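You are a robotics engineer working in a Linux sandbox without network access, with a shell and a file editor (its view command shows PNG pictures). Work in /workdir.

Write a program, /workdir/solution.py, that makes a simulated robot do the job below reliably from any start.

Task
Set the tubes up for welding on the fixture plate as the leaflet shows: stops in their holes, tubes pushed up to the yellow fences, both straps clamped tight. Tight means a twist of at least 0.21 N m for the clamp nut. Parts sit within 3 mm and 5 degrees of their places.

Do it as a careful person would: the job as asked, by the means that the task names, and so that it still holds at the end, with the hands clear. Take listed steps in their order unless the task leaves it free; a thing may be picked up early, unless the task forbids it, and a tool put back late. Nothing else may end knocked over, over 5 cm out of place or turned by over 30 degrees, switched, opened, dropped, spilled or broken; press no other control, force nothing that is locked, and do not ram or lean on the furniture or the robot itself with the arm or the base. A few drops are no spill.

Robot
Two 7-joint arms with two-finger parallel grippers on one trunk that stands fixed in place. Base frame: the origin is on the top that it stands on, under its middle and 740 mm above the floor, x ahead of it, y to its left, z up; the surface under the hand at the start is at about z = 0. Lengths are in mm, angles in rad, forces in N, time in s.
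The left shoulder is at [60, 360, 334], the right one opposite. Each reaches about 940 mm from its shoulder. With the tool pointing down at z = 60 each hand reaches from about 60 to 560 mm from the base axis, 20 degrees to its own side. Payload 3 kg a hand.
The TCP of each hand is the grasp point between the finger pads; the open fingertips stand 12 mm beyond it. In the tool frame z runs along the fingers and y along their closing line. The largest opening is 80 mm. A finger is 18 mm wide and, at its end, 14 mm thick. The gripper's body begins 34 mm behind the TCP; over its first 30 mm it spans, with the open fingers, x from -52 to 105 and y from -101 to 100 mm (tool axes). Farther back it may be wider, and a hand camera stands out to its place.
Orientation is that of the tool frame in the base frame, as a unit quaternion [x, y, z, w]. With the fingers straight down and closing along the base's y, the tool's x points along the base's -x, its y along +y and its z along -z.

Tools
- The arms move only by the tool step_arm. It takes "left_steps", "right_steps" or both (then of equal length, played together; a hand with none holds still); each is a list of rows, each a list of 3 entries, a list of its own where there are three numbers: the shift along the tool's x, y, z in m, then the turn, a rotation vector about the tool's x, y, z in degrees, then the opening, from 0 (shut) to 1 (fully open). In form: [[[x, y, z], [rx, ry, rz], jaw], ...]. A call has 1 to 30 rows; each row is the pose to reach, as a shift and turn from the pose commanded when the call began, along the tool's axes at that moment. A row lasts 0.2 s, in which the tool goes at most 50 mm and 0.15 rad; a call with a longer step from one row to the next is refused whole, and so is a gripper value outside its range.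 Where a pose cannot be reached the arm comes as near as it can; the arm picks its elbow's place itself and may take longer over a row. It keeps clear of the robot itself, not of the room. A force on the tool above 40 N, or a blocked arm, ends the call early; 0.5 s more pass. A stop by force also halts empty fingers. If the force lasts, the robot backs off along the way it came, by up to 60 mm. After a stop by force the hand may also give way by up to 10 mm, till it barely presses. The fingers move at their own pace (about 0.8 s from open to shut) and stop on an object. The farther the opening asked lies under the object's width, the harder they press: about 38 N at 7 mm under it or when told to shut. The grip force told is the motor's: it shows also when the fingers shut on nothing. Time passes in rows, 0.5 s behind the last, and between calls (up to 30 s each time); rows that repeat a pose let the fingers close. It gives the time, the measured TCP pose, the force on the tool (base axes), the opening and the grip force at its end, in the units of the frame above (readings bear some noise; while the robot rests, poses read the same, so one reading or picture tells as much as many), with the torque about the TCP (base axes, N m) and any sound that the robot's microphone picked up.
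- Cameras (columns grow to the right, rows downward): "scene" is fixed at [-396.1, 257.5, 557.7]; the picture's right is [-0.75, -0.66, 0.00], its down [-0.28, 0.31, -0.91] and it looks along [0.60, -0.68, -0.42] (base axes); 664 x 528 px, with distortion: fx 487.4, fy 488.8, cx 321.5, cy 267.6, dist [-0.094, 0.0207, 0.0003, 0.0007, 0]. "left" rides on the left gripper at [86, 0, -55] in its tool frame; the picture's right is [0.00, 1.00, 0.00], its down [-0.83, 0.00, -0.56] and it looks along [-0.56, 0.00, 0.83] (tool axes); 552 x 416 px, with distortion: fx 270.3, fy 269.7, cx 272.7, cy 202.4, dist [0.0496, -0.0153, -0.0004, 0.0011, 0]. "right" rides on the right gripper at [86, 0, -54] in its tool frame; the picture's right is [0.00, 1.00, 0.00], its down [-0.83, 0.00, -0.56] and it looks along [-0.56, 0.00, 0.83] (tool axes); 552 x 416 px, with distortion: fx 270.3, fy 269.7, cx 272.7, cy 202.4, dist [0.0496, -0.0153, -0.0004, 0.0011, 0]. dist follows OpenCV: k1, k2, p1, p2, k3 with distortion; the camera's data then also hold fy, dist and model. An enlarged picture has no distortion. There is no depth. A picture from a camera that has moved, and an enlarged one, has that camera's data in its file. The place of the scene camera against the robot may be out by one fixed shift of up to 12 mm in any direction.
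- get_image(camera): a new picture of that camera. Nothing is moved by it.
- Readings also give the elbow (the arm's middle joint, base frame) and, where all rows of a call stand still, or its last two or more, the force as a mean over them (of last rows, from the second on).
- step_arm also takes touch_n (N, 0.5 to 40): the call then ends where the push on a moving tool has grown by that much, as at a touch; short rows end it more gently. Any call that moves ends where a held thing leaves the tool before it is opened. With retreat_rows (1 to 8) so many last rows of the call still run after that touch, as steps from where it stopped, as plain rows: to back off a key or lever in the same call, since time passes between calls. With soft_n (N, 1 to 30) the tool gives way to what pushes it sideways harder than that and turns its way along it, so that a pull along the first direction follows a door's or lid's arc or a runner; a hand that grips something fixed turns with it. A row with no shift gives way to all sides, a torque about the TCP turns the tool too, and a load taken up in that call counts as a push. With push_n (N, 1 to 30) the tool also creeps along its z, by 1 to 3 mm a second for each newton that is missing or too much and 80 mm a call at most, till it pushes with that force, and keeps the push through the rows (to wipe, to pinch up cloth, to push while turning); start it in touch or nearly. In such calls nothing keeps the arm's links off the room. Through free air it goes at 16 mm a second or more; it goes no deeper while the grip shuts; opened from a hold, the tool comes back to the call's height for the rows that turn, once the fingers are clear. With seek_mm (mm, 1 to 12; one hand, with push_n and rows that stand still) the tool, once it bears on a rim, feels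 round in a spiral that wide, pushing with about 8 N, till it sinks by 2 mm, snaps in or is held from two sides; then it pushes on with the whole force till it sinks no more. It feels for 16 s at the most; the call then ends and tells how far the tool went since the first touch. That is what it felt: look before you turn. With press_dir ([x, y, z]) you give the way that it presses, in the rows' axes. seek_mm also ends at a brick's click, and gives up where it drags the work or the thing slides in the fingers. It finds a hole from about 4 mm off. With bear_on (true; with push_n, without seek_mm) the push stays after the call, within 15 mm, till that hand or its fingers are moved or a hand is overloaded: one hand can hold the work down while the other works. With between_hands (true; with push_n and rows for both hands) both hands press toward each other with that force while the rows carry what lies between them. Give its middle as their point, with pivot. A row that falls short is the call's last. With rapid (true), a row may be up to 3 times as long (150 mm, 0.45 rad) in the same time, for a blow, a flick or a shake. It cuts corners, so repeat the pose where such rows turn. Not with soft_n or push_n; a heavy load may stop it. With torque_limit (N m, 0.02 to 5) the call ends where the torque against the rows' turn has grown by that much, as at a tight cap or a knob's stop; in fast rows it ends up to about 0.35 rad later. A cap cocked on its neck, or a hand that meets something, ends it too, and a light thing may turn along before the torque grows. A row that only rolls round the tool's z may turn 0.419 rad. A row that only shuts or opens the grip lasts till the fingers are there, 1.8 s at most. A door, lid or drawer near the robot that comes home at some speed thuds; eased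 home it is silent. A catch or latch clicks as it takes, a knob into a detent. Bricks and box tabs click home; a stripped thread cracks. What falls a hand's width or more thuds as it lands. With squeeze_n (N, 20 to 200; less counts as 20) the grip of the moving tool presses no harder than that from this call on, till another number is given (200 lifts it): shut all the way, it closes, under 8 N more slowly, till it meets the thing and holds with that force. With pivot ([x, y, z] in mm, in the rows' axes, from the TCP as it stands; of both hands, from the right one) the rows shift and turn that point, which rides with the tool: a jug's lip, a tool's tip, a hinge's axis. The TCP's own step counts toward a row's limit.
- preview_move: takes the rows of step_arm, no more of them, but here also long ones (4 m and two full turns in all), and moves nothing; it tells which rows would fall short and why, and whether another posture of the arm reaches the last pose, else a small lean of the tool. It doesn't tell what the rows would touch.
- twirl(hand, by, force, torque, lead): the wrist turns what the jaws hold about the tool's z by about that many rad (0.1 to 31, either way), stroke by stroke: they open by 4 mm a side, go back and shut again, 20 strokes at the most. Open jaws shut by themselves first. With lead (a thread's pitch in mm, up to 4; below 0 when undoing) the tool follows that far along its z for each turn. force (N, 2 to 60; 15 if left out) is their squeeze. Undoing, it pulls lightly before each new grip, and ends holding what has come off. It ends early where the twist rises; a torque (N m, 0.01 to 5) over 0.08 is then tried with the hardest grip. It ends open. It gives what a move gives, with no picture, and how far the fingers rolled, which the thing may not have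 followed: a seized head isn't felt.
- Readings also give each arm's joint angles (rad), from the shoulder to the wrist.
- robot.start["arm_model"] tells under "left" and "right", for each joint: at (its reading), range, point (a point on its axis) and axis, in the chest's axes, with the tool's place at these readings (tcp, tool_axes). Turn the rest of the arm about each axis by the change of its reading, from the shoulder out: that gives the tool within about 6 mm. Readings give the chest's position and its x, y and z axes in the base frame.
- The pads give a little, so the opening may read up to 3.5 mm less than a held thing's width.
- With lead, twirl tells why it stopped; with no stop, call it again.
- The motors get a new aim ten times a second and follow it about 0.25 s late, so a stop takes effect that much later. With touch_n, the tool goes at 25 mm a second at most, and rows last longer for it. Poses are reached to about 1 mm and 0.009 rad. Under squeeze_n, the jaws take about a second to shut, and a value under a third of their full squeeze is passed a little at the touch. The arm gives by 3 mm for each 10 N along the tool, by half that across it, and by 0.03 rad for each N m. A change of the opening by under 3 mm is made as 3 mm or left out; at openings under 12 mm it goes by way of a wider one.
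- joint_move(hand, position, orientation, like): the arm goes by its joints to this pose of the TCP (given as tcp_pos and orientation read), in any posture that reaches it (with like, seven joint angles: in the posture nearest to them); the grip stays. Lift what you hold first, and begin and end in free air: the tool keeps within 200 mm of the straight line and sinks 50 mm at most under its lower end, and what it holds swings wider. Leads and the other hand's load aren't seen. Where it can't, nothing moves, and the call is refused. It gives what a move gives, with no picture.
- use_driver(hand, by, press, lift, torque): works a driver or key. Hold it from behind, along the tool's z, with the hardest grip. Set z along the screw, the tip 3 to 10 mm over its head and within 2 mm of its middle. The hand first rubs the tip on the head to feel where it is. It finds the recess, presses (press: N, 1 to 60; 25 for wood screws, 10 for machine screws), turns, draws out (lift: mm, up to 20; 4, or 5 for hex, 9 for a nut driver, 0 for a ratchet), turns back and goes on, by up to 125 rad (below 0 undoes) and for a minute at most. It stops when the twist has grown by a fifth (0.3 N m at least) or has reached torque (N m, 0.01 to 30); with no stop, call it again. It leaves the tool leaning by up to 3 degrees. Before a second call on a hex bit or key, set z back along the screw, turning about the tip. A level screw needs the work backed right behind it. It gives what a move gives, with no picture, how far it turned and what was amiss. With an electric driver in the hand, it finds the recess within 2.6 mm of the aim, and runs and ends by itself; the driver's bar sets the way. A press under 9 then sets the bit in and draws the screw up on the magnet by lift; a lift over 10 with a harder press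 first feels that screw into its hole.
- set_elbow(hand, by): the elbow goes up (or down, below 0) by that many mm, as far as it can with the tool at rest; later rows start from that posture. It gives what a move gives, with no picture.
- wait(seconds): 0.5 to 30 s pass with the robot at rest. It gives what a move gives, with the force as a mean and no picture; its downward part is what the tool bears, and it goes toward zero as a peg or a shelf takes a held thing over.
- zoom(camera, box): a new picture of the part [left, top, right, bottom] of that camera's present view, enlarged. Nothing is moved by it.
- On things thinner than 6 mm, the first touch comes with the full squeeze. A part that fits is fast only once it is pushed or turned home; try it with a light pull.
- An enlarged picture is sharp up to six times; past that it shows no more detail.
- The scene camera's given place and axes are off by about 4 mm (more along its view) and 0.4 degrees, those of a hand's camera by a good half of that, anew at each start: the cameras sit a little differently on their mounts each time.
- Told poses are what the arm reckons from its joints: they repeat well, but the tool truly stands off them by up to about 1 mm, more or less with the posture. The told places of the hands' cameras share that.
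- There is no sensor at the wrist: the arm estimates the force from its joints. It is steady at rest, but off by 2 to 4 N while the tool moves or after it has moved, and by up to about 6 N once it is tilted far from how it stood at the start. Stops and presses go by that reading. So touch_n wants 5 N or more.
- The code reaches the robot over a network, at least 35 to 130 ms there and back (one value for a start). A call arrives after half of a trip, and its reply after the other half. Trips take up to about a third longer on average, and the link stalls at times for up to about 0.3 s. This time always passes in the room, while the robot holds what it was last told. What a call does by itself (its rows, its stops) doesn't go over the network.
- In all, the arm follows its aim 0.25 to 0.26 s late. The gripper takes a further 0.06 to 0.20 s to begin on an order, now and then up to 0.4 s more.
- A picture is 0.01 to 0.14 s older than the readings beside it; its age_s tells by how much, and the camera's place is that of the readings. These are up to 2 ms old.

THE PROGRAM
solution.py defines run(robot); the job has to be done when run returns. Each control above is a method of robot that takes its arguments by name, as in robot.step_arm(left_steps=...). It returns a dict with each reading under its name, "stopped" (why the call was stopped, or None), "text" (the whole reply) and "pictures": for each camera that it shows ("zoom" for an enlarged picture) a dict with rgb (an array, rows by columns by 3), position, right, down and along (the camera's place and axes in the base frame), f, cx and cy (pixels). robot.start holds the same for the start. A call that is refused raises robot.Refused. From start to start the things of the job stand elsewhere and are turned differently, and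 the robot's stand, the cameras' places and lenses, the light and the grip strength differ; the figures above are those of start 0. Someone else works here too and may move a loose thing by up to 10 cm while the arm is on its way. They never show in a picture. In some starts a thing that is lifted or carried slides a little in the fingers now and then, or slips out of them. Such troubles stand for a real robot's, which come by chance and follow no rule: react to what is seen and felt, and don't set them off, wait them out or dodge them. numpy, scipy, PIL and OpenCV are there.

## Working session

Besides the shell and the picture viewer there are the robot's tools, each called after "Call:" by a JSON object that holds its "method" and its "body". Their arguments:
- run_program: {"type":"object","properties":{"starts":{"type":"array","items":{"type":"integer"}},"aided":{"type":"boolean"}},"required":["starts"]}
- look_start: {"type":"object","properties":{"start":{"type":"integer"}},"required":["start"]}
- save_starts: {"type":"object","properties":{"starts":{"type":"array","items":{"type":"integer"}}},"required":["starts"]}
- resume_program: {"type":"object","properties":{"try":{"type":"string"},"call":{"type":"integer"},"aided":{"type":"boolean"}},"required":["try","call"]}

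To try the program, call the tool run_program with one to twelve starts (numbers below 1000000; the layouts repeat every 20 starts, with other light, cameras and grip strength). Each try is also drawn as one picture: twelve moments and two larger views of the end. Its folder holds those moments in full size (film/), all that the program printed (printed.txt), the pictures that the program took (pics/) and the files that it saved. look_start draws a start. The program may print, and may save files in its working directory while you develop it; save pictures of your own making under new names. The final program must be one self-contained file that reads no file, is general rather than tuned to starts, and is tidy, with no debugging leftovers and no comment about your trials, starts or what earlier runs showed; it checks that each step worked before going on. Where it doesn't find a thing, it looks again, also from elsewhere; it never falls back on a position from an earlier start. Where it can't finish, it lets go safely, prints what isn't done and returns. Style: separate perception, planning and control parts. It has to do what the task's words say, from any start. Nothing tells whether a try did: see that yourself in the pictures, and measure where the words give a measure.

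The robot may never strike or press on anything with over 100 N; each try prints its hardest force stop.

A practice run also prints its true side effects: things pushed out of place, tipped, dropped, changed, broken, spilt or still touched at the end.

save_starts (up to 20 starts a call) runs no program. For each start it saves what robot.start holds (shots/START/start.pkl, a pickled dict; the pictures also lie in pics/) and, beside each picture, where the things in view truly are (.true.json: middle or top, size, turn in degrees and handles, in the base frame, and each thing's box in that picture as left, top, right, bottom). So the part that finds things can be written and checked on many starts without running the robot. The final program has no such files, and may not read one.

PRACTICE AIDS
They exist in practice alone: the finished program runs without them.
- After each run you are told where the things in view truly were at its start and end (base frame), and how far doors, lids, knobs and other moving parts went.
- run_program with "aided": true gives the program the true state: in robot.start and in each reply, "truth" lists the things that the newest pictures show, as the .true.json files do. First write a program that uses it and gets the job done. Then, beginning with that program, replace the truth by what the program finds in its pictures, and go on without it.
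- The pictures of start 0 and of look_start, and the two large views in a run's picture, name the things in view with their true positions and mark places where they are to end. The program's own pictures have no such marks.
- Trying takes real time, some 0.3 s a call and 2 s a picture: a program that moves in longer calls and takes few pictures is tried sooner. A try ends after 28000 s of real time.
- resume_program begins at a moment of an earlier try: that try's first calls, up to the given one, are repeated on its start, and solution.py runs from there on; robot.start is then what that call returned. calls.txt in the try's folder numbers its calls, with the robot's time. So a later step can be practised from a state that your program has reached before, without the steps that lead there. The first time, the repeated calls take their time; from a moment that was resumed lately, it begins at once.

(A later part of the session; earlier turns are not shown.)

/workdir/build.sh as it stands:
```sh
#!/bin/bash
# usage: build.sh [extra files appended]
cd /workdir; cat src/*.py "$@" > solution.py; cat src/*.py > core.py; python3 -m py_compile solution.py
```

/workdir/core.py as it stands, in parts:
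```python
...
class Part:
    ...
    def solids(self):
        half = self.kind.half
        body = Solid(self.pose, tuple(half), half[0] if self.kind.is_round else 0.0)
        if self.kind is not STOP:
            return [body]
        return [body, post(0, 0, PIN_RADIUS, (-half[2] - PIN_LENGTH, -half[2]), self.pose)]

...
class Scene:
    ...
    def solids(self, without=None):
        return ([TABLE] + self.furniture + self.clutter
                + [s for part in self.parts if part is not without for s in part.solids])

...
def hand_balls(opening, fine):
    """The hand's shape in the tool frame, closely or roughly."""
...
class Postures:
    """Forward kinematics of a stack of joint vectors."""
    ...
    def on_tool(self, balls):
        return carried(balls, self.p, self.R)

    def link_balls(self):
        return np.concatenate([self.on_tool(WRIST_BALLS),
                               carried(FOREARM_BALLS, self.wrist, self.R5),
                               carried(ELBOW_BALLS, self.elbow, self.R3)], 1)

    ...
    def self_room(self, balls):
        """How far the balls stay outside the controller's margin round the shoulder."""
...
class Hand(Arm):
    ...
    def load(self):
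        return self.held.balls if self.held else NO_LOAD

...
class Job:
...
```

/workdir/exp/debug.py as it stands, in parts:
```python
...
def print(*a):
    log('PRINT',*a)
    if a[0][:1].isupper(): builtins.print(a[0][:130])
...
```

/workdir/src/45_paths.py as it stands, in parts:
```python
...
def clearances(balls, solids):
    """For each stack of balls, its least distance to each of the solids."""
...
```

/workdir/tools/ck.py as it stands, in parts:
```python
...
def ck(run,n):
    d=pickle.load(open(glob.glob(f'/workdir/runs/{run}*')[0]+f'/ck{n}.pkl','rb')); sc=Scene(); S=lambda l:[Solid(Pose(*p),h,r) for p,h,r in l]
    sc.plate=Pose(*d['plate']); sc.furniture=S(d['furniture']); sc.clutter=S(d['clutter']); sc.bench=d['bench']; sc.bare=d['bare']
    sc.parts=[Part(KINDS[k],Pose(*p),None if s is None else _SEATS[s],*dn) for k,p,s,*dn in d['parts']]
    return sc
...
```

```bash
cd /workdir && cat tools/ck.py; cat src/25_arm_model.py | sed -n 1,168p; sed -n 95,219p src/45_paths.py
```

```text
import sys,pickle,time,glob; sys.path.insert(0,'/workdir'); sys.path.insert(0,'/workdir/tools')
import core; from core import *
np.set_printoptions(precision=2,suppress=True,linewidth=170)
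_SEATS=STOP_SEATS+[FAR_TUBE_SEAT,NEAR_TUBE_SEAT]+SHORT_TUBE_SEATS+STRAP_SEATS+NUT_SEATS
def ck(run,n):
    d=pickle.load(open(glob.glob(f'/workdir/runs/{run}*')[0]+f'/ck{n}.pkl','rb')); sc=Scene(); S=lambda l:[Solid(Pose(*p),h,r) for p,h,r in l]
    sc.plate=Pose(*d['plate']); sc.furniture=S(d['furniture']); sc.clutter=S(d['clutter']); sc.bench=d['bench']; sc.bare=d['bare']
    sc.parts=[Part(KINDS[k],Pose(*p),None if s is None else _SEATS[s],*dn) for k,p,s,*dn in d['parts']]
    return sc
def _pitch(t): return round(float(np.degrees(np.arccos(-t.R[2,2].clip(-1,1))*np.sign(t.R[2,0]))))
def tl(t): return '(%.0f,%.0f,%.0f y%d p%d)'%(*t.p,np.degrees(np.arctan2(-t.R[0,1],t.R[1,1])),_pitch(t))
def targets(sc,seat): return [(sc.plate@seat.shifted(s),c) for s,c in drop_points(seat)]


# ======================================================================================
# The right arm's kinematics and shape
# ======================================================================================

SHOULDER = np.array([60.0, -360.0, 334.0])
UPPER_ARM = np.array([82.5, 0.0, 316.0])
FOREARM = np.array([-82.5, 0.0, 384.0])
WRIST_TO_TCP = np.array([-88.0, 0.0, 207.0])
JOINT_LOW = np.array([-2.862, -1.727, -2.862, 0.105, -2.862, -0.575, -3.647])
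JOINT_HIGH = np.array([2.862, 1.727, 2.862, 3.036, 2.862, 3.124, 2.076])
JOINT_MARGIN = 0.03
ROLL_SAMPLES = np.arange(JOINT_LOW[6] + 0.06, JOINT_HIGH[6] - 0.05, 0.1)
FULL_OPENING = 80.0
FINGER_REACH = 12.0      # of the fingertips beyond the TCP
FINGER_THICKNESS = 14.0
SELF_MARGIN = 22.0       # that the controller keeps between the arm's own links

CAMERA_PLACE = np.array([86.0, 0.0, -54.5])
CAMERA_ALONG = np.array([-0.56, 0.0, 0.83])
CAMERA_CUBE = Pose((92.0, 0.0, -64.0), rot_y(-0.593))(
    box_surface((-12, 12), (-13, 13), (-12, 12), 12))
PALM_POINTS = np.vstack([
    box_surface((-20, 20), (-102, 102), (-42, -34), 8),
    box_surface((-25, 25), (-102, 102), (-72, -56), 17),
    box_surface((-31, 31), (-104, 102), (-115, -90), 26),
    box_surface((-52, -30), (-20, 20), (-85, -48), 11),
    box_surface((-38, 38), (-100, -45), (-150, -115), 38),
    CAMERA_CUBE, np.linspace((30, 0, -92), (80, 0, -68), 5)])
WRIST_BALLS = beads((0, 0, -150), (0, 0, -255), 46, 4)
FOREARM_BALLS = np.vstack([
    beads((0, 50, 0), (0, -5, 0), 50, 2), beads((0, 95, 0), (0, 85, -120), 42, 3),
    beads((0, 60, -170), (0, 0, -260), 50, 3)])
ELBOW_BALLS = beads((0, -60, 0), (0, 60, 0), 62, 3)
SHOULDER_BALLS = np.vstack([
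    beads((0, -72, 0), (0, 72, 0), 62, 4), beads((0, 48, 50), (0, 0, 150), 62, 3),
    beads((0, 0, 195), (0, 0, 240), 62, 2)])
COARSE_HAND_BALLS = np.vstack([
    beads((0, -84, -54), (0, 84, -54), 25, 8), beads((0, -74, -95), (0, 74, -95), 35, 5),
    [(92, 0, -64, 20), (55, 0, -82, 12), (-41, 0, -66, 24), (0, -70, -132, 40)]])
ROBOT_FOOT = post(62, -352, 102, (-50, 160))
LEFT_HAND_REST = np.array([360.0, 430.0, 420.0])
ROBOT_SOLIDS = [ROBOT_FOOT, block((-130, 50), (-475, -245), (-50, 110)),
                post(0, 0, 50, (-50, 1500)), post(0, 0, 62, (-50, 80)),
                block((-135, 88), (-48, 48), (60, 120)),
                post(60, 360, 150, (-50, 900)), block((0, 480), (280, 600), (390, 1000))]


def finger_points(opening):
    """Points on both fingers; they flare out behind the pads."""
    inner = opening / 2
    finger = np.vstack([
        box_surface((-9, 9), (inner, inner + FINGER_THICKNESS), (-6, FINGER_REACH), 5),
        box_surface((-10, 10), (inner + 14, inner + 20), (-14, -13), 7),
        box_surface((-11, 11), (inner + 15, inner + 26), (-32, -22), 8)])
    return np.vstack([finger, finger * (1, -1, 1)])


@lru_cache(64)
def hand_balls(opening, fine):
    """The hand's shape in the tool frame, closely or roughly."""
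    if fine:
        return as_balls(np.vstack([finger_points(opening), PALM_POINTS]))
    y = opening / 2
    fingers = [(0, s * (y + dy), z, 13) for s in (1, -1) for dy, z in ((7, 2), (17, -22))]
    return np.vstack([fingers, COARSE_HAND_BALLS])


class Postures:
    """Forward kinematics of a stack of joint vectors."""

    def __init__(self, joints):
        q = self.q = np.atleast_2d(joints)
        self.R1 = rot_z(q[:, 0])
        self.R2 = self.R1 @ rot_y(q[:, 1])
        self.R3 = self.R2 @ rot_z(q[:, 2])
        r4 = self.R3 @ rot_y(q[:, 3])
        self.R5 = r4 @ rot_z(q[:, 4])
        r6 = self.R5 @ rot_y(q[:, 5])
        self.R = r6 @ rot_z(q[:, 6])
        self.elbow = SHOULDER + self.R3 @ UPPER_ARM
        self.wrist = self.elbow + r4 @ FOREARM
        self.p = self.wrist + r6 @ WRIST_TO_TCP

    def tool(self, index=0):
        return Pose(self.p[index], self.R[index])

    def on_tool(self, balls):
        return carried(balls, self.p, self.R)

    def link_balls(self):
        return np.concatenate([self.on_tool(WRIST_BALLS),
                               carried(FOREARM_BALLS, self.wrist, self.R5),
                               carried(ELBOW_BALLS, self.elbow, self.R3)], 1)

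    def upper_arm_balls(self):
        shoulder = np.tile(SHOULDER, (len(self.q), 1))
        return np.concatenate([carried(SHOULDER_BALLS, shoulder, self.R2),
                               carried(ELBOW_BALLS, self.elbow, self.R3)], 1)

    def toward(self, tool):
        """The postures at a nearby tool pose, by the least motion of the joints that are free."""
        axes = np.stack([self.R1[:, :, 2], self.R1[:, :, 1], self.R3[:, :, 2], self.R3[:, :, 1],
                         self.R5[:, :, 2], self.R5[:, :, 1], self.R[:, :, 2]], 1)
        hubs = [SHOULDER] * 3 + [self.elbow, self.wrist, self.wrist, self.p]
        levers = np.stack([self.p - hub for hub in hubs], 1)
        rates = np.concatenate([np.cross(axes, levers), axes], 2)
        turn = Rotation.from_matrix(tool.R @ self.R.transpose(0, 2, 1)).as_rotvec()
        twist = np.c_[tool.p - self.p, turn][..., None]
        for _ in range(2):
            damped = rates.transpose(0, 2, 1) @ rates + 1e-6 * np.eye(6)
            q = self.q + (rates @ np.linalg.solve(damped, twist))[..., 0]
            rates[np.minimum(q - JOINT_LOW, JOINT_HIGH - q) < JOINT_MARGIN] = 0
        return Postures(q)

    def joint_room(self):
        return np.minimum(self.q - JOINT_LOW, JOINT_HIGH - self.q).min(1)

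    def self_room(self, balls):
        """How far the balls stay outside the controller's margin round the shoulder."""
        hub, n = 72 * self.R1[:, :, 1], len(self.q)
        neck = np.tile(SHOULDER - 134 * UP, (n, 1))
        upper = SHOULDER + 150 * self.R2[:, :, 2]
        links = [(neck - 100 * UP, neck), (neck, SHOULDER - hub), (SHOULDER - hub, SHOULDER + hub),
                 (SHOULDER + hub, upper), (upper, SHOULDER + 220 * self.R2[:, :, 2])]
        room = np.full(n, np.inf)
        for a, b in links:
            along, offset = (b - a)[:, None], balls[..., :3] - a[:, None]
            t = np.clip((offset * along).sum(-1) / (along * along).sum(-1), 0, 1)
            gap = np.linalg.norm(offset - t[..., None] * along, axis=-1) - balls[..., 3]
            room = np.minimum(room, gap.min(1))
        return room - 58 - SELF_MARGIN


def carried(balls, positions, rotations):
    """Balls given in a moving frame, placed at each of a stack of poses."""
    out = np.empty((len(positions), len(balls), 4))
    out[..., :3] = balls[:, :3] @ rotations.transpose(0, 2, 1) + positions[:, None]
    out[..., 3] = balls[:, 3]
    return out


def inverse_kinematics(tool, rolls=ROLL_SAMPLES):
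    """All joint vectors that reach a tool pose, for each given angle of the last joint."""
    r6 = tool.R @ rot_z(-rolls)
    wrist = tool.p - r6 @ WRIST_TO_TCP - SHOULDER
    upper, fore = np.linalg.norm(UPPER_ARM), np.linalg.norm(FOREARM)
    bend = ((wrist ** 2).sum(1) - upper ** 2 - fore ** 2) / (2 * upper * fore)
    straight = np.arctan2(UPPER_ARM[0], UPPER_ARM[2]) - np.arctan2(FOREARM[0], FOREARM[2])
    q4 = np.arccos(np.clip(bend, -1, 1)) + straight
    in_link4 = rot_y(-q4) @ UPPER_ARM + FOREARM
    in_link6 = np.einsum("nji,nj->ni", r6, wrist)
    lean = in_link4[:, 2] / np.hypot(in_link6[:, 0], in_link6[:, 2])
    possible = (np.abs(bend) < 1) & (np.abs(lean) < 1)
    found = []
    for fold in (1, -1):
        q6 = np.arctan2(-in_link6[:, 0], in_link6[:, 2]) + fold * np.arccos(np.clip(lean, -1, 1))
        q6 = wrap(q6 - 1.3) + 1.3
        in_link5 = np.einsum("nij,nj->ni", rot_y(q6), in_link6) * np.sign(in_link4[:, :1])
        q5 = -np.arctan2(in_link5[:, 1], in_link5[:, 0])
        r3 = r6 @ rot_y(-q6) @ rot_z(-q5) @ rot_y(-q4)
        for s in (1, -1):
            q = np.c_[np.arctan2(s * r3[:, 1, 2], s * r3[:, 0, 2]),
                      s * np.arccos(np.clip(r3[:, 2, 2], -1, 1)),
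                      np.arctan2(s * r3[:, 2, 1], -s * r3[:, 2, 0]), q4, q5, q6, rolls]
            found.append(q[possible & (q > JOINT_LOW).all(1) & (q < JOINT_HIGH).all(1)])
    return np.vstack(found)
        arm = Postures(np.vstack([step.q for step in steps]))
        links, hand = arm.link_balls(), arm.on_tool(hand_balls(opening, True))
        room = np.array([clearance(hand, solids + ROBOT_SOLIDS), arm.self_room(hand),
                         clearance(links, solids + ROBOT_SOLIDS) - LINK_ROOM,
                         arm.self_room(links[:, :-len(ELBOW_BALLS)]), 25 * arm.joint_room()])
        free = (room >= np.minimum(2.0, room[:, :1] - 0.3)).all(0)
        ends.append(pace * np.cumprod(free[1:]).sum())
    return np.array(ends)


class PathFinder:
    """Finds a joint-space path through free air for the arm and what it holds."""

    def __init__(self, solids, opening, load, start, goal):
        self.solids = [s for s in solids if s not in ROBOT_SOLIDS] + [ANY_LOOSE_PART]
        self.shape = np.vstack([hand_balls(opening, False), load])
        self.start, self.goal = start, goal
        self.ends = [(q, *(v[0] for v in self.room(Postures(q)))) for q in (start, goal)]
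        self.rng = np.random.default_rng(0)

    def room(self, arm):
        hand, links = arm.on_tool(self.shape), arm.link_balls()
        everything = np.concatenate([hand, links], 1)
        own = np.minimum(arm.self_room(everything[:, :-len(ELBOW_BALLS)]),
                         clearance(everything, ROBOT_SOLIDS))
        spare = 2 * (clearances(links, self.solids) - LINK_ROOM)
        return np.hstack([clearances(hand, self.solids), spare]), own

    def allowed(self, joints):
        """Which postures keep their distance; near the path's ends, as much as those do."""
        arm = Postures(joints)
        room, own = self.room(arm)
        wanted, wanted_own = TRAVEL_ROOM, 3.0
        for end, end_room, end_own in self.ends:
            away = joint_distance(arm.q, end)
            wanted = np.minimum(wanted, end_room - 3 - 0.3 * abs(end_room) + 20 * away[:, None])
            wanted_own = np.minimum(wanted_own, end_own - 1 + 10 * away)
        return ((room >= wanted).all(1) & (own >= wanted_own) & (arm.joint_room() > 0.02)
                & (arm.R[:, 2, 2] < -0.2) & (arm.p[:, 2] < 560))

    @staticmethod
    def line(a, b):
        return np.linspace(a, b, int(np.abs(b - a).max() / 0.04) + 2)[1:]

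    def is_clear(self, a, b):
        line = self.line(a, b)
        return self.allowed(line[::-5]).all() and self.allowed(line).all()

    def random_posture(self, spread):
        """One near the direct way, with the arm unfolded more or less."""
        joints = self.start + np.clip(self.rng.uniform(-0.3, 1.3), 0, 1) * (self.goal - self.start)
        joints[[3, 5]] += self.rng.uniform(-0.5, 1, 2).clip(0) * (UNFOLDED - joints[[3, 5]])
        return np.clip(joints + self.rng.normal(0, spread, 7), JOINT_LOW + 0.1, JOINT_HIGH - 0.1)

    def via_points(self, count):
        """Postures round the direct way, with the tool lifted and drawn away from the foot."""
        found = [self.start]
        for _ in range(count):
            joints = self.random_posture(0.15)
            tool = Postures(joints).tool()
            tool.p += unit((tool.p - SHOULDER) * (1, 1, 0)) * self.rng.uniform(-40, 80)
            tool.p[2] = max(tool.p[2], 90) + self.rng.uniform(0, 100)
            options = inverse_kinematics(tool, joints[6] + np.linspace(-0.6, 0.6, 7))
            if len(options):
                found.append(options[joint_distance(options, joints).argmin()])
        return list(np.array(found)[self.allowed(np.array(found))][1:])

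    def grow(self, tree, target):
        """Extends a tree of branches toward a posture; True if it gets there."""
        branch = tree[joint_distance(np.array([b[-1] for b in tree]), target).argmin()]
        line = self.line(branch[-1], target)
        for begin in range(0, len(line), 8):
            piece = line[begin:begin + 8]
            free = np.cumprod(self.allowed(piece)).sum()
            if free:
                branch = branch + [piece[free - 1]]
                tree.append(branch)
            if free < len(piece):
                return False
        return True

    def explore(self):
        """Grows trees from both ends till they meet; returns the postures on the way."""
        one, other = [[self.start]], [[self.goal]]
        for _ in range(EXPLORATIONS):
            one, other = sorted((other, one), key=len) if self.rng.random() < 0.7 else (other, one)
            self.grow(one, self.random_posture(self.rng.uniform(0.1, 0.9)))
            if self.grow(other, one[-1][-1]):
                return one[-1][1:] + other[-1][1:-1]
        return []

    def shortest(self, vias):
        """The shortest chain of clear legs over some of the via points, or None."""
        nodes, checked = np.array([self.start, self.goal] + vias), {}
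        cost = joint_distance(nodes[:, None], nodes[None]) + 0.25
        while True:
            _, before = dijkstra(cost, indices=0, return_predecessors=True)
            if before[1] < 0:
                return None
            chain = [1]
            while chain[0] != 0:
                chain.insert(0, before[chain[0]])
            for i, j in zip(chain, chain[1:]):
                if (i, j) not in checked:
                    checked[i, j] = self.is_clear(nodes[i], nodes[j])
                if not checked[i, j]:
                    cost[i, j] = cost[j, i] = 0
                    break
            else:
                return [q for i, j in zip(chain, chain[1:]) for q in split_leg(nodes[i], nodes[j])]

    def find(self):
        """The way points of a clear path, or None."""
        return (self.shortest([]) or self.shortest(self.via_points(40))
                or self.shortest(self.explore()))


def split_leg(a, b):
    """Way points of a leg, so close that the tool strays little from the lines between them."""
    p = Postures(np.linspace(a, b, 9)).p
    line = unit(p[-1] - p[0] + 1e-6)
    stray = np.linalg.norm(np.cross(p - p[0], line), axis=1).max()
    if stray < 130 and p[:, 2].min() > min(p[0, 2], p[-1, 2]) - 30:
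        return [b]
    return split_leg(a, (a + b) / 2) + split_leg((a + b) / 2, b)
```

```bash
cd /workdir && export OMP_NUM_THREADS=1 && sed -n 1,30p src/45_paths.py; python3 - <<'E'
import sys; sys.path.insert(0,'tools')
from ck import *
sc=ck('050_start210',3)
q=np.array([-1.09,-0.19,0.26,2.67,-2.74,0.51,-2.97]); g=np.array([-0.68,0.12,-0.17,2.6,-0.14,0.43,-2.12])
v=pickle.load(open('runs/050_start210/v022.pkl','rb')); print('hover q',v['q'],v['tool_p'])
s=v['q']
for name,j in [('start',s),('stop',q)]+[('%.1f'%t,s+t*(g-s)) for t in np.arange(0.1,1.01,0.1)]:
    a=Postures(j); hand=a.on_tool(hand_balls(24,True)); L=a.link_balls()
    S=sc.solids()
    ch=clearances(hand,S)[0]; cl=clearances(L,S)[0]
    print(name,j,a.p[0],'hand',ch.min().round(),ch.argmin(),'links',cl.min().round(),cl.argmin(),'self',a.self_room(hand).round(), 'R22 %.2f'%a.R[0,2,2])
print(sc.bench); 
for i,x in enumerate(sc.solids()[:20]): print(i,x.pose.p,x.half)
E
grep -n " 16[0-9]\.\| 17[0-2]\." runs/050_start210/calls.txt
```

```text
# ======================================================================================
# Planning: clearances, postures and paths
# ======================================================================================

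FAR = 80.0               # clearances beyond this do not matter
JOINT_WEIGHT = np.array([1.0, 1.0, 0.8, 1.0, 0.6, 0.6, 0.4])
SMOOTH_STEP = 0.6        # that a joint may turn between two poses of a way
NO_LOAD = np.zeros((0, 4))
TRAVEL_ROOM = 28.0
LINK_ROOM = 14.0         # that the arm's links always keep
EXPLORATIONS = 1200
UNFOLDED = np.array([1.9, 1.3])      # angles of the elbow and of the wrist
ANY_LOOSE_PART = block((-2000, 2000), (-2000, 2000), (-100, 25))


def clearances(balls, solids):
    """For each stack of balls, its least distance to each of the solids."""
    points, radius = balls[..., :3], balls[..., 3]
    columns, reach = np.ascontiguousarray(points.transpose(0, 2, 1)), radius.max(initial=0) + FAR
    low, high = columns.min(2) - reach, columns.max(2) + reach
    room = np.full((len(balls), len(solids)), FAR)
    for k, solid in enumerate(solids):
        lower, upper = solid.bounds()
        near = ((high > lower) & (low < upper)).all(1)
        if near.any():
            room[near, k] = (solid.distance(points[near]) - radius[near]).min(1)
    return room

hover q [-0.46  0.23 -0.35  2.54 -0.38  0.48 -0.98] [ 347.36 -693.75   89.36]
start [-0.46  0.23 -0.35  2.54 -0.38  0.48 -0.98] [ 347.83 -694.09   89.56] hand 11.0 11 links 78.0 11 self [255.] R22 -0.97
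stop [-1.09 -0.19  0.26  2.67 -2.74  0.51 -2.97] [ 369.86 -722.63  242.47] hand 54.0 11 links 80.0 0 self [223.] R22 -0.41
0.1 [-0.48  0.22 -0.33  2.54 -0.36  0.48 -1.1 ] [ 347.88 -693.41   91.59] hand 13.0 11 links 77.0 11 self [255.] R22 -0.97
0.2 [-0.5   0.21 -0.32  2.55 -0.33  0.47 -1.21] [ 347.9  -692.87   93.74] hand 16.0 11 links 76.0 11 self [256.] R22 -0.98
0.3 [-0.52  0.19 -0.3   2.56 -0.31  0.47 -1.32] [ 347.88 -692.45   96.01] hand 20.0 11 links 75.0 11 self [257.] R22 -0.98
0.4 [-0.55  0.18 -0.28  2.56 -0.28  0.46 -1.44] [ 347.81 -692.16   98.38] hand 22.0 11 links 74.0 11 self [257.] R22 -0.98
0.5 [-0.57  0.17 -0.26  2.57 -0.26  0.46 -1.55] [ 347.69 -691.99  100.84] hand 16.0 11 links 73.0 11 self [254.] R22 -0.99
0.6 [-0.59  0.16 -0.24  2.57 -0.24  0.45 -1.67] [ 347.51 -691.94  103.4 ] hand 11.0 11 links 71.0 11 self [252.] R22 -0.99
0.7 [-0.61  0.15 -0.22  2.58 -0.21  0.45 -1.78] [ 347.26 -692.01  106.03] hand 7.0 11 links 70.0 11 self [252.] R22 -0.99
0.8 [-0.64  0.14 -0.21  2.59 -0.19  0.44 -1.89] [ 346.93 -692.19  108.74] hand 4.0 11 links 69.0 11 self [252.] R22 -0.99
0.9 [-0.66  0.13 -0.19  2.59 -0.16  0.44 -2.01] [ 346.52 -692.48  111.51] hand 2.0 11 links 68.0 11 self [253.] R22 -1.00
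1.0 [-0.68  0.12 -0.17  2.6  -0.14  0.43 -2.12] [ 346.02 -692.87  114.34] hand 0.0 11 links 67.0 11 self [256.] R22 -1.00
[[ -82.    744.28]
 [-794.72  398.  ]]
0 [  0.   0. -50.] (np.float64(2000.0), np.float64(2000.0), np.float64(50.0))
1 [ 305.8  -373.59    9.92] (np.float64(119.0), np.float64(169.0), np.float64(10.0))
2 [ 412.79 -365.41   29.92] (np.float64(10.0), np.float64(159.0), np.float64(10.0))
3 [ 314.03 -216.58   29.92] (np.float64(108.5), np.float64(10.0), np.float64(10.0))
4 [ 314.61 -264.58   43.92] (4, 4, 24.0)
5 [ 314.87 -414.57   43.92] (4, 4, 24.0)
6 [ 412.53 -216.41   40.67] (6, 6, 0.75)
7 [ 412.78 -364.41   40.67] (6, 6, 0.75)
8 [ 413.04 -514.41   40.67] (6, 6, 0.75)
9 [ 314.53 -216.58   40.67] (6, 6, 0.75)
10 [ 214.53 -216.75   40.67] (6, 6, 0.75)
11 [    0.   -1048.72  1000.  ] (np.float64(2000.0), np.float64(250.0), np.float64(1000.0))
12 [ 998.28    0.   1000.  ] (np.float64(250.0), np.float64(2000.0), np.float64(1000.0))
13 [-470.    0. 1000.] (np.float64(250.0), np.float64(2000.0), np.float64(1000.0))
14 [ 259.59 -662.78    9.  ] (np.float64(48.0), np.float64(75.0), np.float64(9.0))
15 [664.26 301.2  100.  ] (np.float64(65.0), np.float64(93.27537118624755), np.float64(153.0))
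16 [627.97 300.36   2.  ] (np.float64(96.5), np.float64(93.27537118624755), np.float64(2.0))
17 [ 679.28 -440.33  100.  ] (np.float64(65.0), np.float64(214.1913459038143), np.float64(153.0))
18 [ 643.   -439.36    2.  ] (np.float64(96.5), np.float64(214.1913459038143), np.float64(2.0))
19 [252.6 172.8  23. ] (21.76007080078125, 17.9653377532959, 23.0)
71:71 160.4 s step_arm
72:72 162.2 s step_arm
73:73 165.3 s joint_move
74:74 167.7 s joint_move
```

```bash
cd /workdir && cat >> exp/debug.py <<'E'
class _Spy:
    """Records every joint_move: joints before and after, the time it took and the processor time before it."""
    def __init__(s,r): s.__dict__.update(r=r,last=r.start,cpu=time.process_time(),legs=[])
    def __getattr__(s,n):
        f=getattr(s.r,n)
        if n not in('joint_move','step_arm'): return f
        def g(**k):
            cpu=time.process_time()-s.cpu; held=_J[0].hand.held and _J[0].hand.held.kind.name
            try: r=f(**k)
            except s.r.Refused as e:
                if n=='joint_move': s.legs.append((s.last['right_joint angles'],k['like'],None,held,None,cpu,str(e)))
                raise
            if n=='joint_move':
                s.legs.append((s.last['right_joint angles'],k['like'],r['right_joint angles'],held,r['clock']-s.last['clock'],cpu,r['text'][:200])); pickle.dump(s.legs,open('legs.pkl','wb'))
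            s.last=r; s.cpu=time.process_time(); return r
        return g
def run(robot): Job(_Spy(robot)).run()
E
./build.sh exp/debug.py
```

```text
(no output)
```

Call:
{"method": "run_program", "body": {"starts": [212,213,214,215,216,217,238,219]}}

```text
start 212: the program ran to its end; ended at 1443 s after 775 calls; force stops 0; side effects: none; picture: runs/051_start212/film.png
truly, at the start (base frame, mm): long tube middle [368.0, -2.0, 13.0], turned -5.0 degrees; long tube middle [365.0, -60.0, 13.0], turned 0.0 degrees; short tube middle [244.0, -129.0, 13.0], turned 22.0 degrees; short tube middle [435.0, -135.0, 13.0], turned 147.0 degrees; short tube middle [392.0, -700.0, 13.0], turned -1.0 degrees; round stop middle [343.0, -560.0, 17.0], turned -141.0 degrees; round stop middle [103.0, -669.0, 17.0], turned 175.0 degrees; round stop middle [96.0, -526.0, 17.0], turned 118.0 degrees; round stop middle [92.0, -621.0, 17.0], turned -36.0 degrees; round stop middle [175.0, -724.0, 17.0], turned 102.0 degrees; round stop middle [476.0, -747.0, 17.0], turned -174.0 degrees; clamp strap middle [425.0, -600.0, 6.0], turned -90.0 degrees; clamp strap middle [469.0, -653.0, 6.0], turned -91.0 degrees; clamp nut middle [498.0, -234.0, 6.0], turned 76.0 degrees; clamp nut middle [480.0, -454.0, 6.0], turned -165.0 degrees; rubber glide middle [486.0, 94.0, 6.0], turned -90.0 degrees
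truly, at the end (base frame, mm): long tube middle [241.0, -365.0, 33.0], turned -90.0 degrees; long tube middle [390.0, -365.0, 33.0], turned -90.0 degrees; short tube middle [316.0, -340.0, 33.0], turned 180.0 degrees; short tube middle [316.0, -240.0, 33.0], turned 0.0 degrees; short tube middle [316.0, -490.0, 33.0], turned -180.0 degrees; round stop middle [215.0, -265.0, 26.0], turned 8.0 degrees; round stop middle [215.0, -465.0, 26.0], turned 10.0 degrees; round stop middle [315.0, -365.0, 26.0], turned -107.0 degrees; round stop middle [315.0, -315.0, 26.0], turned -7.0 degrees; round stop middle [315.0, -515.0, 26.0], turned -66.0 degrees; round stop middle [315.0, -465.0, 26.0], turned -69.0 degrees; clamp strap middle [315.0, -415.0, 51.0], turned -90.0 degrees; clamp strap middle [315.0, -265.0, 51.0], turned -90.0 degrees; clamp nut middle [315.0, -415.0, 63.0], turned 56.0 degrees; clamp nut middle [315.0, -265.0, 63.0], turned 117.0 degrees; stop block middle [260.0, -665.0, 9.0], turned -90.0 degrees
Looking again: the stop at (175, -725) is no longer there.
The tubes are set up and both straps are clamped.

start 213: the program ran to its end; ended at 1478 s after 731 calls; force stops 0; side effects: none; picture: runs/051_start213/film.png
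truly, at the start (base frame, mm): long tube middle [410.0, -93.0, 13.0], turned -177.0 degrees; long tube middle [331.0, -152.0, 13.0], turned 3.0 degrees; short tube middle [210.0, -234.0, 13.0], turned -165.0 degrees; short tube middle [468.0, -215.0, 13.0], turned -178.0 degrees; short tube middle [459.0, -813.0, 13.0], turned 1.0 degrees; round stop middle [349.0, -833.0, 17.0], turned 28.0 degrees; round stop middle [497.0, -561.0, 17.0], turned -9.0 degrees; round stop middle [569.0, -852.0, 17.0], turned -17.0 degrees; round stop middle [407.0, -875.0, 17.0], turned -52.0 degrees; clamp strap middle [450.0, -710.0, 6.0], turned -92.0 degrees; clamp strap middle [464.0, -756.0, 6.0], turned -88.0 degrees; clamp nut middle [476.0, -662.0, 6.0], turned 80.0 degrees; clamp nut middle [503.0, -409.0, 6.0], turned 9.0 degrees; rubber glide middle [486.0, -6.0, 6.0], turned -90.0 degrees; welding leaflet middle [639.0, -465.0, 133.0], turned -90.0 degrees; rubber glide middle [486.0, 66.0, 6.0], turned -90.0 degrees
truly, at the end (base frame, mm): long tube middle [241.0, -465.0, 33.0], turned 90.0 degrees; long tube middle [390.0, -465.0, 33.0], turned 90.0 degrees; short tube middle [316.0, -440.0, 33.0], turned -180.0 degrees; short tube middle [316.0, -340.0, 33.0], turned 0.0 degrees; short tube middle [316.0, -590.0, 33.0], turned 180.0 degrees; round stop middle [215.0, -365.0, 26.0], turned 166.0 degrees; round stop middle [315.0, -465.0, 26.0], turned 148.0 degrees; round stop middle [215.0, -565.0, 26.0], turned -62.0 degrees; round stop middle [315.0, -415.0, 26.0], turned 22.0 degrees; round stop middle [315.0, -565.0, 26.0], turned 104.0 degrees; round stop middle [315.0, -615.0, 26.0], turned 84.0 degrees; clamp strap middle [314.0, -515.0, 51.0], turned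 90.0 degrees; clamp strap middle [315.0, -365.0, 51.0], turned -90.0 degrees; clamp nut middle [315.0, -515.0, 63.0], turned -98.0 degrees; clamp nut middle [315.0, -365.0, 63.0], turned -110.0 degrees; stop block middle [260.0, -765.0, 9.0], turned -90.0 degrees
The tubes are set up and both straps are clamped.

start 214: the program ran to its end; ended at 1357 s after 708 calls; force stops 0; side effects: none; picture: runs/051_start214/film.png
truly, at the start (base frame, mm): long tube middle [268.0, -80.0, 13.0], turned -2.0 degrees; long tube middle [205.0, -151.0, 13.0], turned -8.0 degrees; short tube middle [267.0, -249.0, 13.0], turned -154.0 degrees; short tube middle [479.0, -347.0, 13.0], turned 66.0 degrees; short tube middle [490.0, -837.0, 13.0], turned -10.0 degrees; round stop middle [73.0, -869.0, 17.0], turned 178.0 degrees; round stop middle [381.0, -807.0, 17.0], turned 148.0 degrees; round stop middle [380.0, -749.0, 17.0], turned 33.0 degrees; round stop middle [233.0, -883.0, 17.0], turned -66.0 degrees; round stop middle [228.0, -661.0, 17.0], turned -55.0 degrees; round stop middle [169.0, -573.0, 17.0], turned -132.0 degrees; clamp strap middle [418.0, -695.0, 6.0], turned -90.0 degrees; clamp strap middle [107.0, -738.0, 6.0], turned 30.0 degrees; clamp nut middle [487.0, -523.0, 6.0], turned -20.0 degrees; clamp nut middle [493.0, -595.0, 6.0], turned -95.0 degrees; rubber glide middle [486.0, -6.0, 6.0], turned -90.0 degrees
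truly, at the end (base frame, mm): long tube middle [241.0, -465.0, 33.0], turned 90.0 degrees; long tube middle [390.0, -465.0, 33.0], turned -90.0 degrees; short tube middle [316.0, -439.0, 33.0], turned -180.0 degrees; short tube middle [316.0, -340.0, 33.0], turned -180.0 degrees; short tube middle [316.0, -589.0, 33.0], turned 180.0 degrees; round stop middle [315.0, -465.0, 26.0], turned -6.0 degrees; round stop middle [315.0, -415.0, 26.0], turned -92.0 degrees; round stop middle [215.0, -565.0, 26.0], turned 153.0 degrees; round stop middle [315.0, -565.0, 26.0], turned 38.0 degrees; round stop middle [215.0, -365.0, 26.0], turned -17.0 degrees; round stop middle [315.0, -615.0, 26.0], turned -103.0 degrees; clamp strap middle [316.0, -516.0, 51.0], turned 90.0 degrees; clamp strap middle [314.0, -364.0, 51.0], turned -90.0 degrees; clamp nut middle [315.0, -365.0, 63.0], turned 50.0 degrees; clamp nut middle [315.0, -515.0, 63.0], turned -145.0 degrees; stop block middle [260.0, -765.0, 9.0], turned -90.0 degrees
Looking again: the stop at (169, -573) is no longer there.
Looking again: the short tube at (502, -771) is no longer there.
The tubes are set up and both straps are clamped.

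start 215: the program ran to its end; ended at 1549 s after 818 calls; force stops 0; side effects: none; picture: runs/051_start215/film.png
truly, at the start (base frame, mm): long tube middle [336.0, 3.0, 13.0], turned -6.0 degrees; long tube middle [428.0, -91.0, 13.0], turned 1.0 degrees; short tube middle [153.0, -152.0, 13.0], turned 51.0 degrees; short tube middle [494.0, -232.0, 13.0], turned -93.0 degrees; short tube middle [392.0, -731.0, 13.0], turned 164.0 degrees; round stop middle [234.0, -559.0, 17.0], turned -23.0 degrees; round stop middle [27.0, -670.0, 17.0], turned 55.0 degrees; round stop middle [438.0, -497.0, 17.0], turned 86.0 degrees; round stop middle [492.0, -499.0, 17.0], turned -7.0 degrees; round stop middle [433.0, -583.0, 17.0], turned 92.0 degrees; round stop middle [469.0, -430.0, 12.0], turned -98.0 degrees; clamp strap middle [413.0, -647.0, 6.0], turned -82.0 degrees; clamp nut middle [501.0, -438.0, 6.0], turned -108.0 degrees; clamp nut middle [497.0, -360.0, 6.0], turned -158.0 degrees; rubber glide middle [486.0, 94.0, 6.0], turned -90.0 degrees; welding leaflet middle [644.0, -345.0, 133.0], turned -89.0 degrees
truly, at the end (base frame, mm): long tube middle [241.0, -365.0, 33.0], turned -90.0 degrees; long tube middle [390.0, -365.0, 33.0], turned -90.0 degrees; short tube middle [316.0, -240.0, 33.0], turned -180.0 degrees; short tube middle [316.0, -490.0, 33.0], turned 180.0 degrees; short tube middle [316.0, -341.0, 33.0], turned 0.0 degrees; round stop middle [215.0, -465.0, 26.0], turned 157.0 degrees; round stop middle [315.0, -365.0, 26.0], turned -19.0 degrees; round stop middle [315.0, -465.0, 26.0], turned 115.0 degrees; round stop middle [315.0, -315.0, 26.0], turned 21.0 degrees; round stop middle [215.0,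 -265.0, 26.0], turned -25.0 degrees; round stop middle [315.0, -515.0, 26.0], turned 177.0 degrees; clamp strap middle [314.0, -416.0, 51.0], turned -90.0 degrees; clamp strap middle [315.0, -265.0, 51.0], turned -90.0 degrees; clamp nut middle [315.0, -415.0, 63.0], turned -83.0 degrees; clamp nut middle [315.0, -265.0, 63.0], turned 87.0 degrees; stop block middle [260.0, -665.0, 9.0], turned -90.0 degrees
Looking again: the stop is not in the fingers.
Looking again: the stop does not go down into its place.
The tubes are set up and both straps are clamped.

start 216: the program ran to its end; ended at 1745 s after 892 calls; force stops 1, the hardest at 40 N; side effects: none; picture: runs/051_start216/film.png
truly, at the start (base frame, mm): long tube middle [300.0, 104.0, 13.0], turned 3.0 degrees; long tube middle [347.0, 46.0, 13.0], turned 1.0 degrees; short tube middle [115.0, -78.0, 13.0], turned -17.0 degrees; short tube middle [466.0, -88.0, 13.0], turned 97.0 degrees; short tube middle [453.0, -613.0, 13.0], turned 180.0 degrees; round stop middle [466.0, -360.0, 17.0], turned -94.0 degrees; round stop middle [338.0, -457.0, 17.0], turned -57.0 degrees; round stop middle [399.0, -658.0, 17.0], turned -145.0 degrees; clamp strap middle [419.0, -511.0, 6.0], turned -93.0 degrees; clamp strap middle [414.0, -569.0, 6.0], turned -89.0 degrees; clamp nut middle [496.0, -422.0, 6.0], turned -22.0 degrees; clamp nut middle [473.0, -272.0, 6.0], turned -20.0 degrees; welding leaflet middle [644.0, -237.0, 133.0], turned -91.0 degrees; stop block middle [260.0, -565.0, 9.0], turned -90.0 degrees; rubber glide middle [486.0, 194.0, 6.0], turned -90.0 degrees
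truly, at the end (base frame, mm): long tube middle [241.0, -265.0, 33.0], turned -90.0 degrees; long tube middle [390.0, -265.0, 33.0], turned -90.0 degrees; short tube middle [316.0, -240.0, 33.0], turned 0.0 degrees; short tube middle [316.0, -140.0, 33.0], turned -180.0 degrees; short tube middle [316.0, -389.0, 33.0], turned 0.0 degrees; round stop middle [215.0, -165.0, 26.0], turned -49.0 degrees; round stop middle [315.0, -215.0, 26.0], turned -121.0 degrees; round stop middle [315.0, -365.0, 26.0], turned -38.0 degrees; round stop middle [315.0, -415.0, 26.0], turned 81.0 degrees; round stop middle [315.0, -265.0, 26.0], turned 36.0 degrees; round stop middle [215.0, -365.0, 26.0], turned 31.0 degrees; clamp strap middle [315.0, -315.0, 51.0], turned 90.0 degrees; clamp strap middle [315.0, -165.0, 51.0], turned -90.0 degrees; clamp nut middle [315.0, -315.0, 63.0], turned 46.0 degrees; clamp nut middle [315.0, -165.0, 63.0], turned -137.0 degrees; stop block middle [260.0, -565.0, 9.0], turned -90.0 degrees
Looking again: the stop at (59, -579) is no longer there.
Looking again: the strap does not go down into its place.
The tubes are set up and both straps are clamped.

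start 217: the program ran to its end; ended at 1513 s after 740 calls; force stops 0; side effects: none; picture: runs/051_start217/film.png
truly, at the start (base frame, mm): long tube middle [347.0, -69.0, 13.0], turned -2.0 degrees; long tube middle [275.0, -159.0, 13.0], turned 0.0 degrees; short tube middle [476.0, -416.0, 13.0], turned -112.0 degrees; short tube middle [323.0, -248.0, 13.0], turned -47.0 degrees; short tube middle [424.0, -806.0, 13.0], turned -2.0 degrees; round stop middle [368.0, -875.0, 17.0], turned 176.0 degrees; round stop middle [471.0, -656.0, 17.0], turned -114.0 degrees; round stop middle [177.0, -678.0, 17.0], turned -34.0 degrees; round stop middle [613.0, -806.0, 17.0], turned 143.0 degrees; round stop middle [225.0, -876.0, 17.0], turned 139.0 degrees; round stop middle [122.0, -566.0, 17.0], turned 19.0 degrees; clamp strap middle [425.0, -700.0, 6.0], turned -90.0 degrees; clamp strap middle [420.0, -752.0, 6.0], turned -81.0 degrees; clamp nut middle [458.0, -534.0, 6.0], turned 93.0 degrees; clamp nut middle [473.0, -583.0, 6.0], turned -98.0 degrees; rubber glide middle [486.0, -6.0, 6.0], turned -90.0 degrees
truly, at the end (base frame, mm): long tube middle [390.0, -465.0, 33.0], turned -90.0 degrees; long tube middle [241.0, -465.0, 33.0], turned -90.0 degrees; short tube middle [316.0, -441.0, 33.0], turned -180.0 degrees; short tube middle [316.0, -340.0, 33.0], turned 0.0 degrees; short tube middle [316.0, -590.0, 33.0], turned 180.0 degrees; round stop middle [315.0, -465.0, 26.0], turned -169.0 degrees; round stop middle [215.0, -565.0, 26.0], turned -129.0 degrees; round stop middle [215.0, -365.0, 26.0], turned 86.0 degrees; round stop middle [315.0, -565.0, 26.0], turned 113.0 degrees; round stop middle [315.0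, -615.0, 26.0], turned -85.0 degrees; round stop middle [315.0, -415.0, 26.0], turned -41.0 degrees; clamp strap middle [316.0, -515.0, 51.0], turned 90.0 degrees; clamp strap middle [314.0, -364.0, 51.0], turned -90.0 degrees; clamp nut middle [315.0, -515.0, 63.0], turned 39.0 degrees; clamp nut middle [315.0, -365.0, 63.0], turned 5.0 degrees; stop block middle [260.0, -765.0, 9.0], turned -90.0 degrees
The tubes are set up and both straps are clamped.

start 238: the program ran to its end; ended at 1625 s after 834 calls; force stops 0; side effects: none; picture: runs/051_start238/film.png
truly, at the start (base frame, mm): long tube middle [374.0, 4.0, 13.0], turned 1.0 degrees; long tube middle [294.0, -54.0, 13.0], turned 0.0 degrees; short tube middle [237.0, -153.0, 13.0], turned -157.0 degrees; short tube middle [423.0, -328.0, 13.0], turned -109.0 degrees; short tube middle [352.0, -716.0, 13.0], turned -1.0 degrees; round stop middle [411.0, -512.0, 17.0], turned -92.0 degrees; round stop middle [345.0, -581.0, 12.0], turned -1.0 degrees; round stop middle [400.0, -557.0, 17.0], turned 22.0 degrees; round stop middle [369.0, -656.0, 17.0], turned -157.0 degrees; round stop middle [296.0, -595.0, 17.0], turned -54.0 degrees; clamp strap middle [443.0, -603.0, 6.0], turned 91.0 degrees; clamp strap middle [430.0, -761.0, 6.0], turned -89.0 degrees; clamp nut middle [438.0, -177.0, 6.0], turned 94.0 degrees; clamp nut middle [438.0, -438.0, 6.0], turned -103.0 degrees; welding leaflet middle [580.0, -356.0, 133.0], turned -93.0 degrees; rubber glide middle [436.0, 94.0, 6.0], turned -90.0 degrees
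truly, at the end (base frame, mm): long tube middle [190.0, -365.0, 33.0], turned 90.0 degrees; long tube middle [340.0, -365.0, 33.0], turned 90.0 degrees; short tube middle [265.0, -240.0, 33.0], turned 0.0 degrees; short tube middle [266.0, -340.0, 33.0], turned 0.0 degrees; short tube middle [266.0, -490.0, 33.0], turned 180.0 degrees; round stop middle [165.0, -465.0, 26.0], turned -16.0 degrees; round stop middle [265.0, -515.0, 26.0], turned 138.0 degrees; round stop middle [165.0, -265.0, 26.0], turned -142.0 degrees; round stop middle [265.0, -365.0, 26.0], turned -53.0 degrees; round stop middle [265.0, -465.0, 26.0], turned 143.0 degrees; round stop middle [265.0, -315.0, 26.0], turned 35.0 degrees; clamp strap middle [265.0, -265.0, 51.0], turned -90.0 degrees; clamp strap middle [264.0, -414.0, 51.0], turned -90.0 degrees; clamp nut middle [265.0, -415.0, 63.0], turned 107.0 degrees; clamp nut middle [265.0, -265.0, 63.0], turned 89.0 degrees; stop block middle [210.0, -665.0, 9.0], turned -90.0 degrees
Looking again: the short tube at (423, -329) is no longer there.
The tubes are set up and both straps are clamped.

start 219: the program ran to its end; ended at 1879 s after 961 calls; force stops 0; side effects: none; picture: runs/051_start219/film.png
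truly, at the start (base frame, mm): long tube middle [469.0, -81.0, 13.0], turned 0.0 degrees; long tube middle [231.0, -180.0, 13.0], turned -15.0 degrees; short tube middle [293.0, -270.0, 13.0], turned 5.0 degrees; short tube middle [446.0, -225.0, 13.0], turned 8.0 degrees; short tube middle [394.0, -848.0, 13.0], turned 165.0 degrees; round stop middle [270.0, -661.0, 17.0], turned -70.0 degrees; round stop middle [210.0, -877.0, 17.0], turned -74.0 degrees; round stop middle [143.0, -435.0, 12.0], turned 93.0 degrees; round stop middle [623.0, -782.0, 17.0], turned -128.0 degrees; clamp strap middle [423.0, -688.0, 6.0], turned -95.0 degrees; clamp strap middle [462.0, -760.0, 6.0], turned -87.0 degrees; clamp nut middle [475.0, -449.0, 6.0], turned -176.0 degrees; clamp nut middle [458.0, -526.0, 6.0], turned 73.0 degrees; rubber glide middle [486.0, -6.0, 6.0], turned -90.0 degrees; rubber glide middle [414.0, -6.0, 6.0], turned -90.0 degrees; knurled foot middle [331.0, -6.0, 24.0], turned -90.0 degrees
truly, at the end (base frame, mm): long tube middle [241.0, -465.0, 33.0], turned 90.0 degrees; long tube middle [390.0, -465.0, 33.0], turned 90.0 degrees; short tube middle [316.0, -440.0, 33.0], turned 0.0 degrees; short tube middle [316.0, -340.0, 33.0], turned -180.0 degrees; short tube middle [316.0, -590.0, 33.0], turned -180.0 degrees; round stop middle [315.0, -565.0, 26.0], turned -83.0 degrees; round stop middle [215.0, -565.0, 26.0], turned -23.0 degrees; round stop middle [315.0, -465.0, 26.0], turned 106.0 degrees; round stop middle [315.0, -615.0, 26.0], turned -138.0 degrees; round stop middle [315.0, -415.0, 26.0], turned -141.0 degrees; round stop middle [215.0, -365.0, 26.0], turned 123.0 degrees; clamp strap middle [315.0, -515.0, 51.0], turned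 90.0 degrees; clamp strap middle [316.0, -365.0, 51.0], turned -90.0 degrees; clamp nut middle [315.0, -365.0, 63.0], turned 52.0 degrees; clamp nut middle [315.0, -515.0, 63.0], turned 16.0 degrees; stop block middle [260.0, -765.0, 9.0], turned -90.0 degrees
Looking again: the stop at (270, -661) is no longer there.
Planning anew: the arm cannot follow the way.
Looking again: the long tube is not in the fingers.
Looking again: the stop is not in the fingers.
The tubes are set up and both straps are clamped.
```

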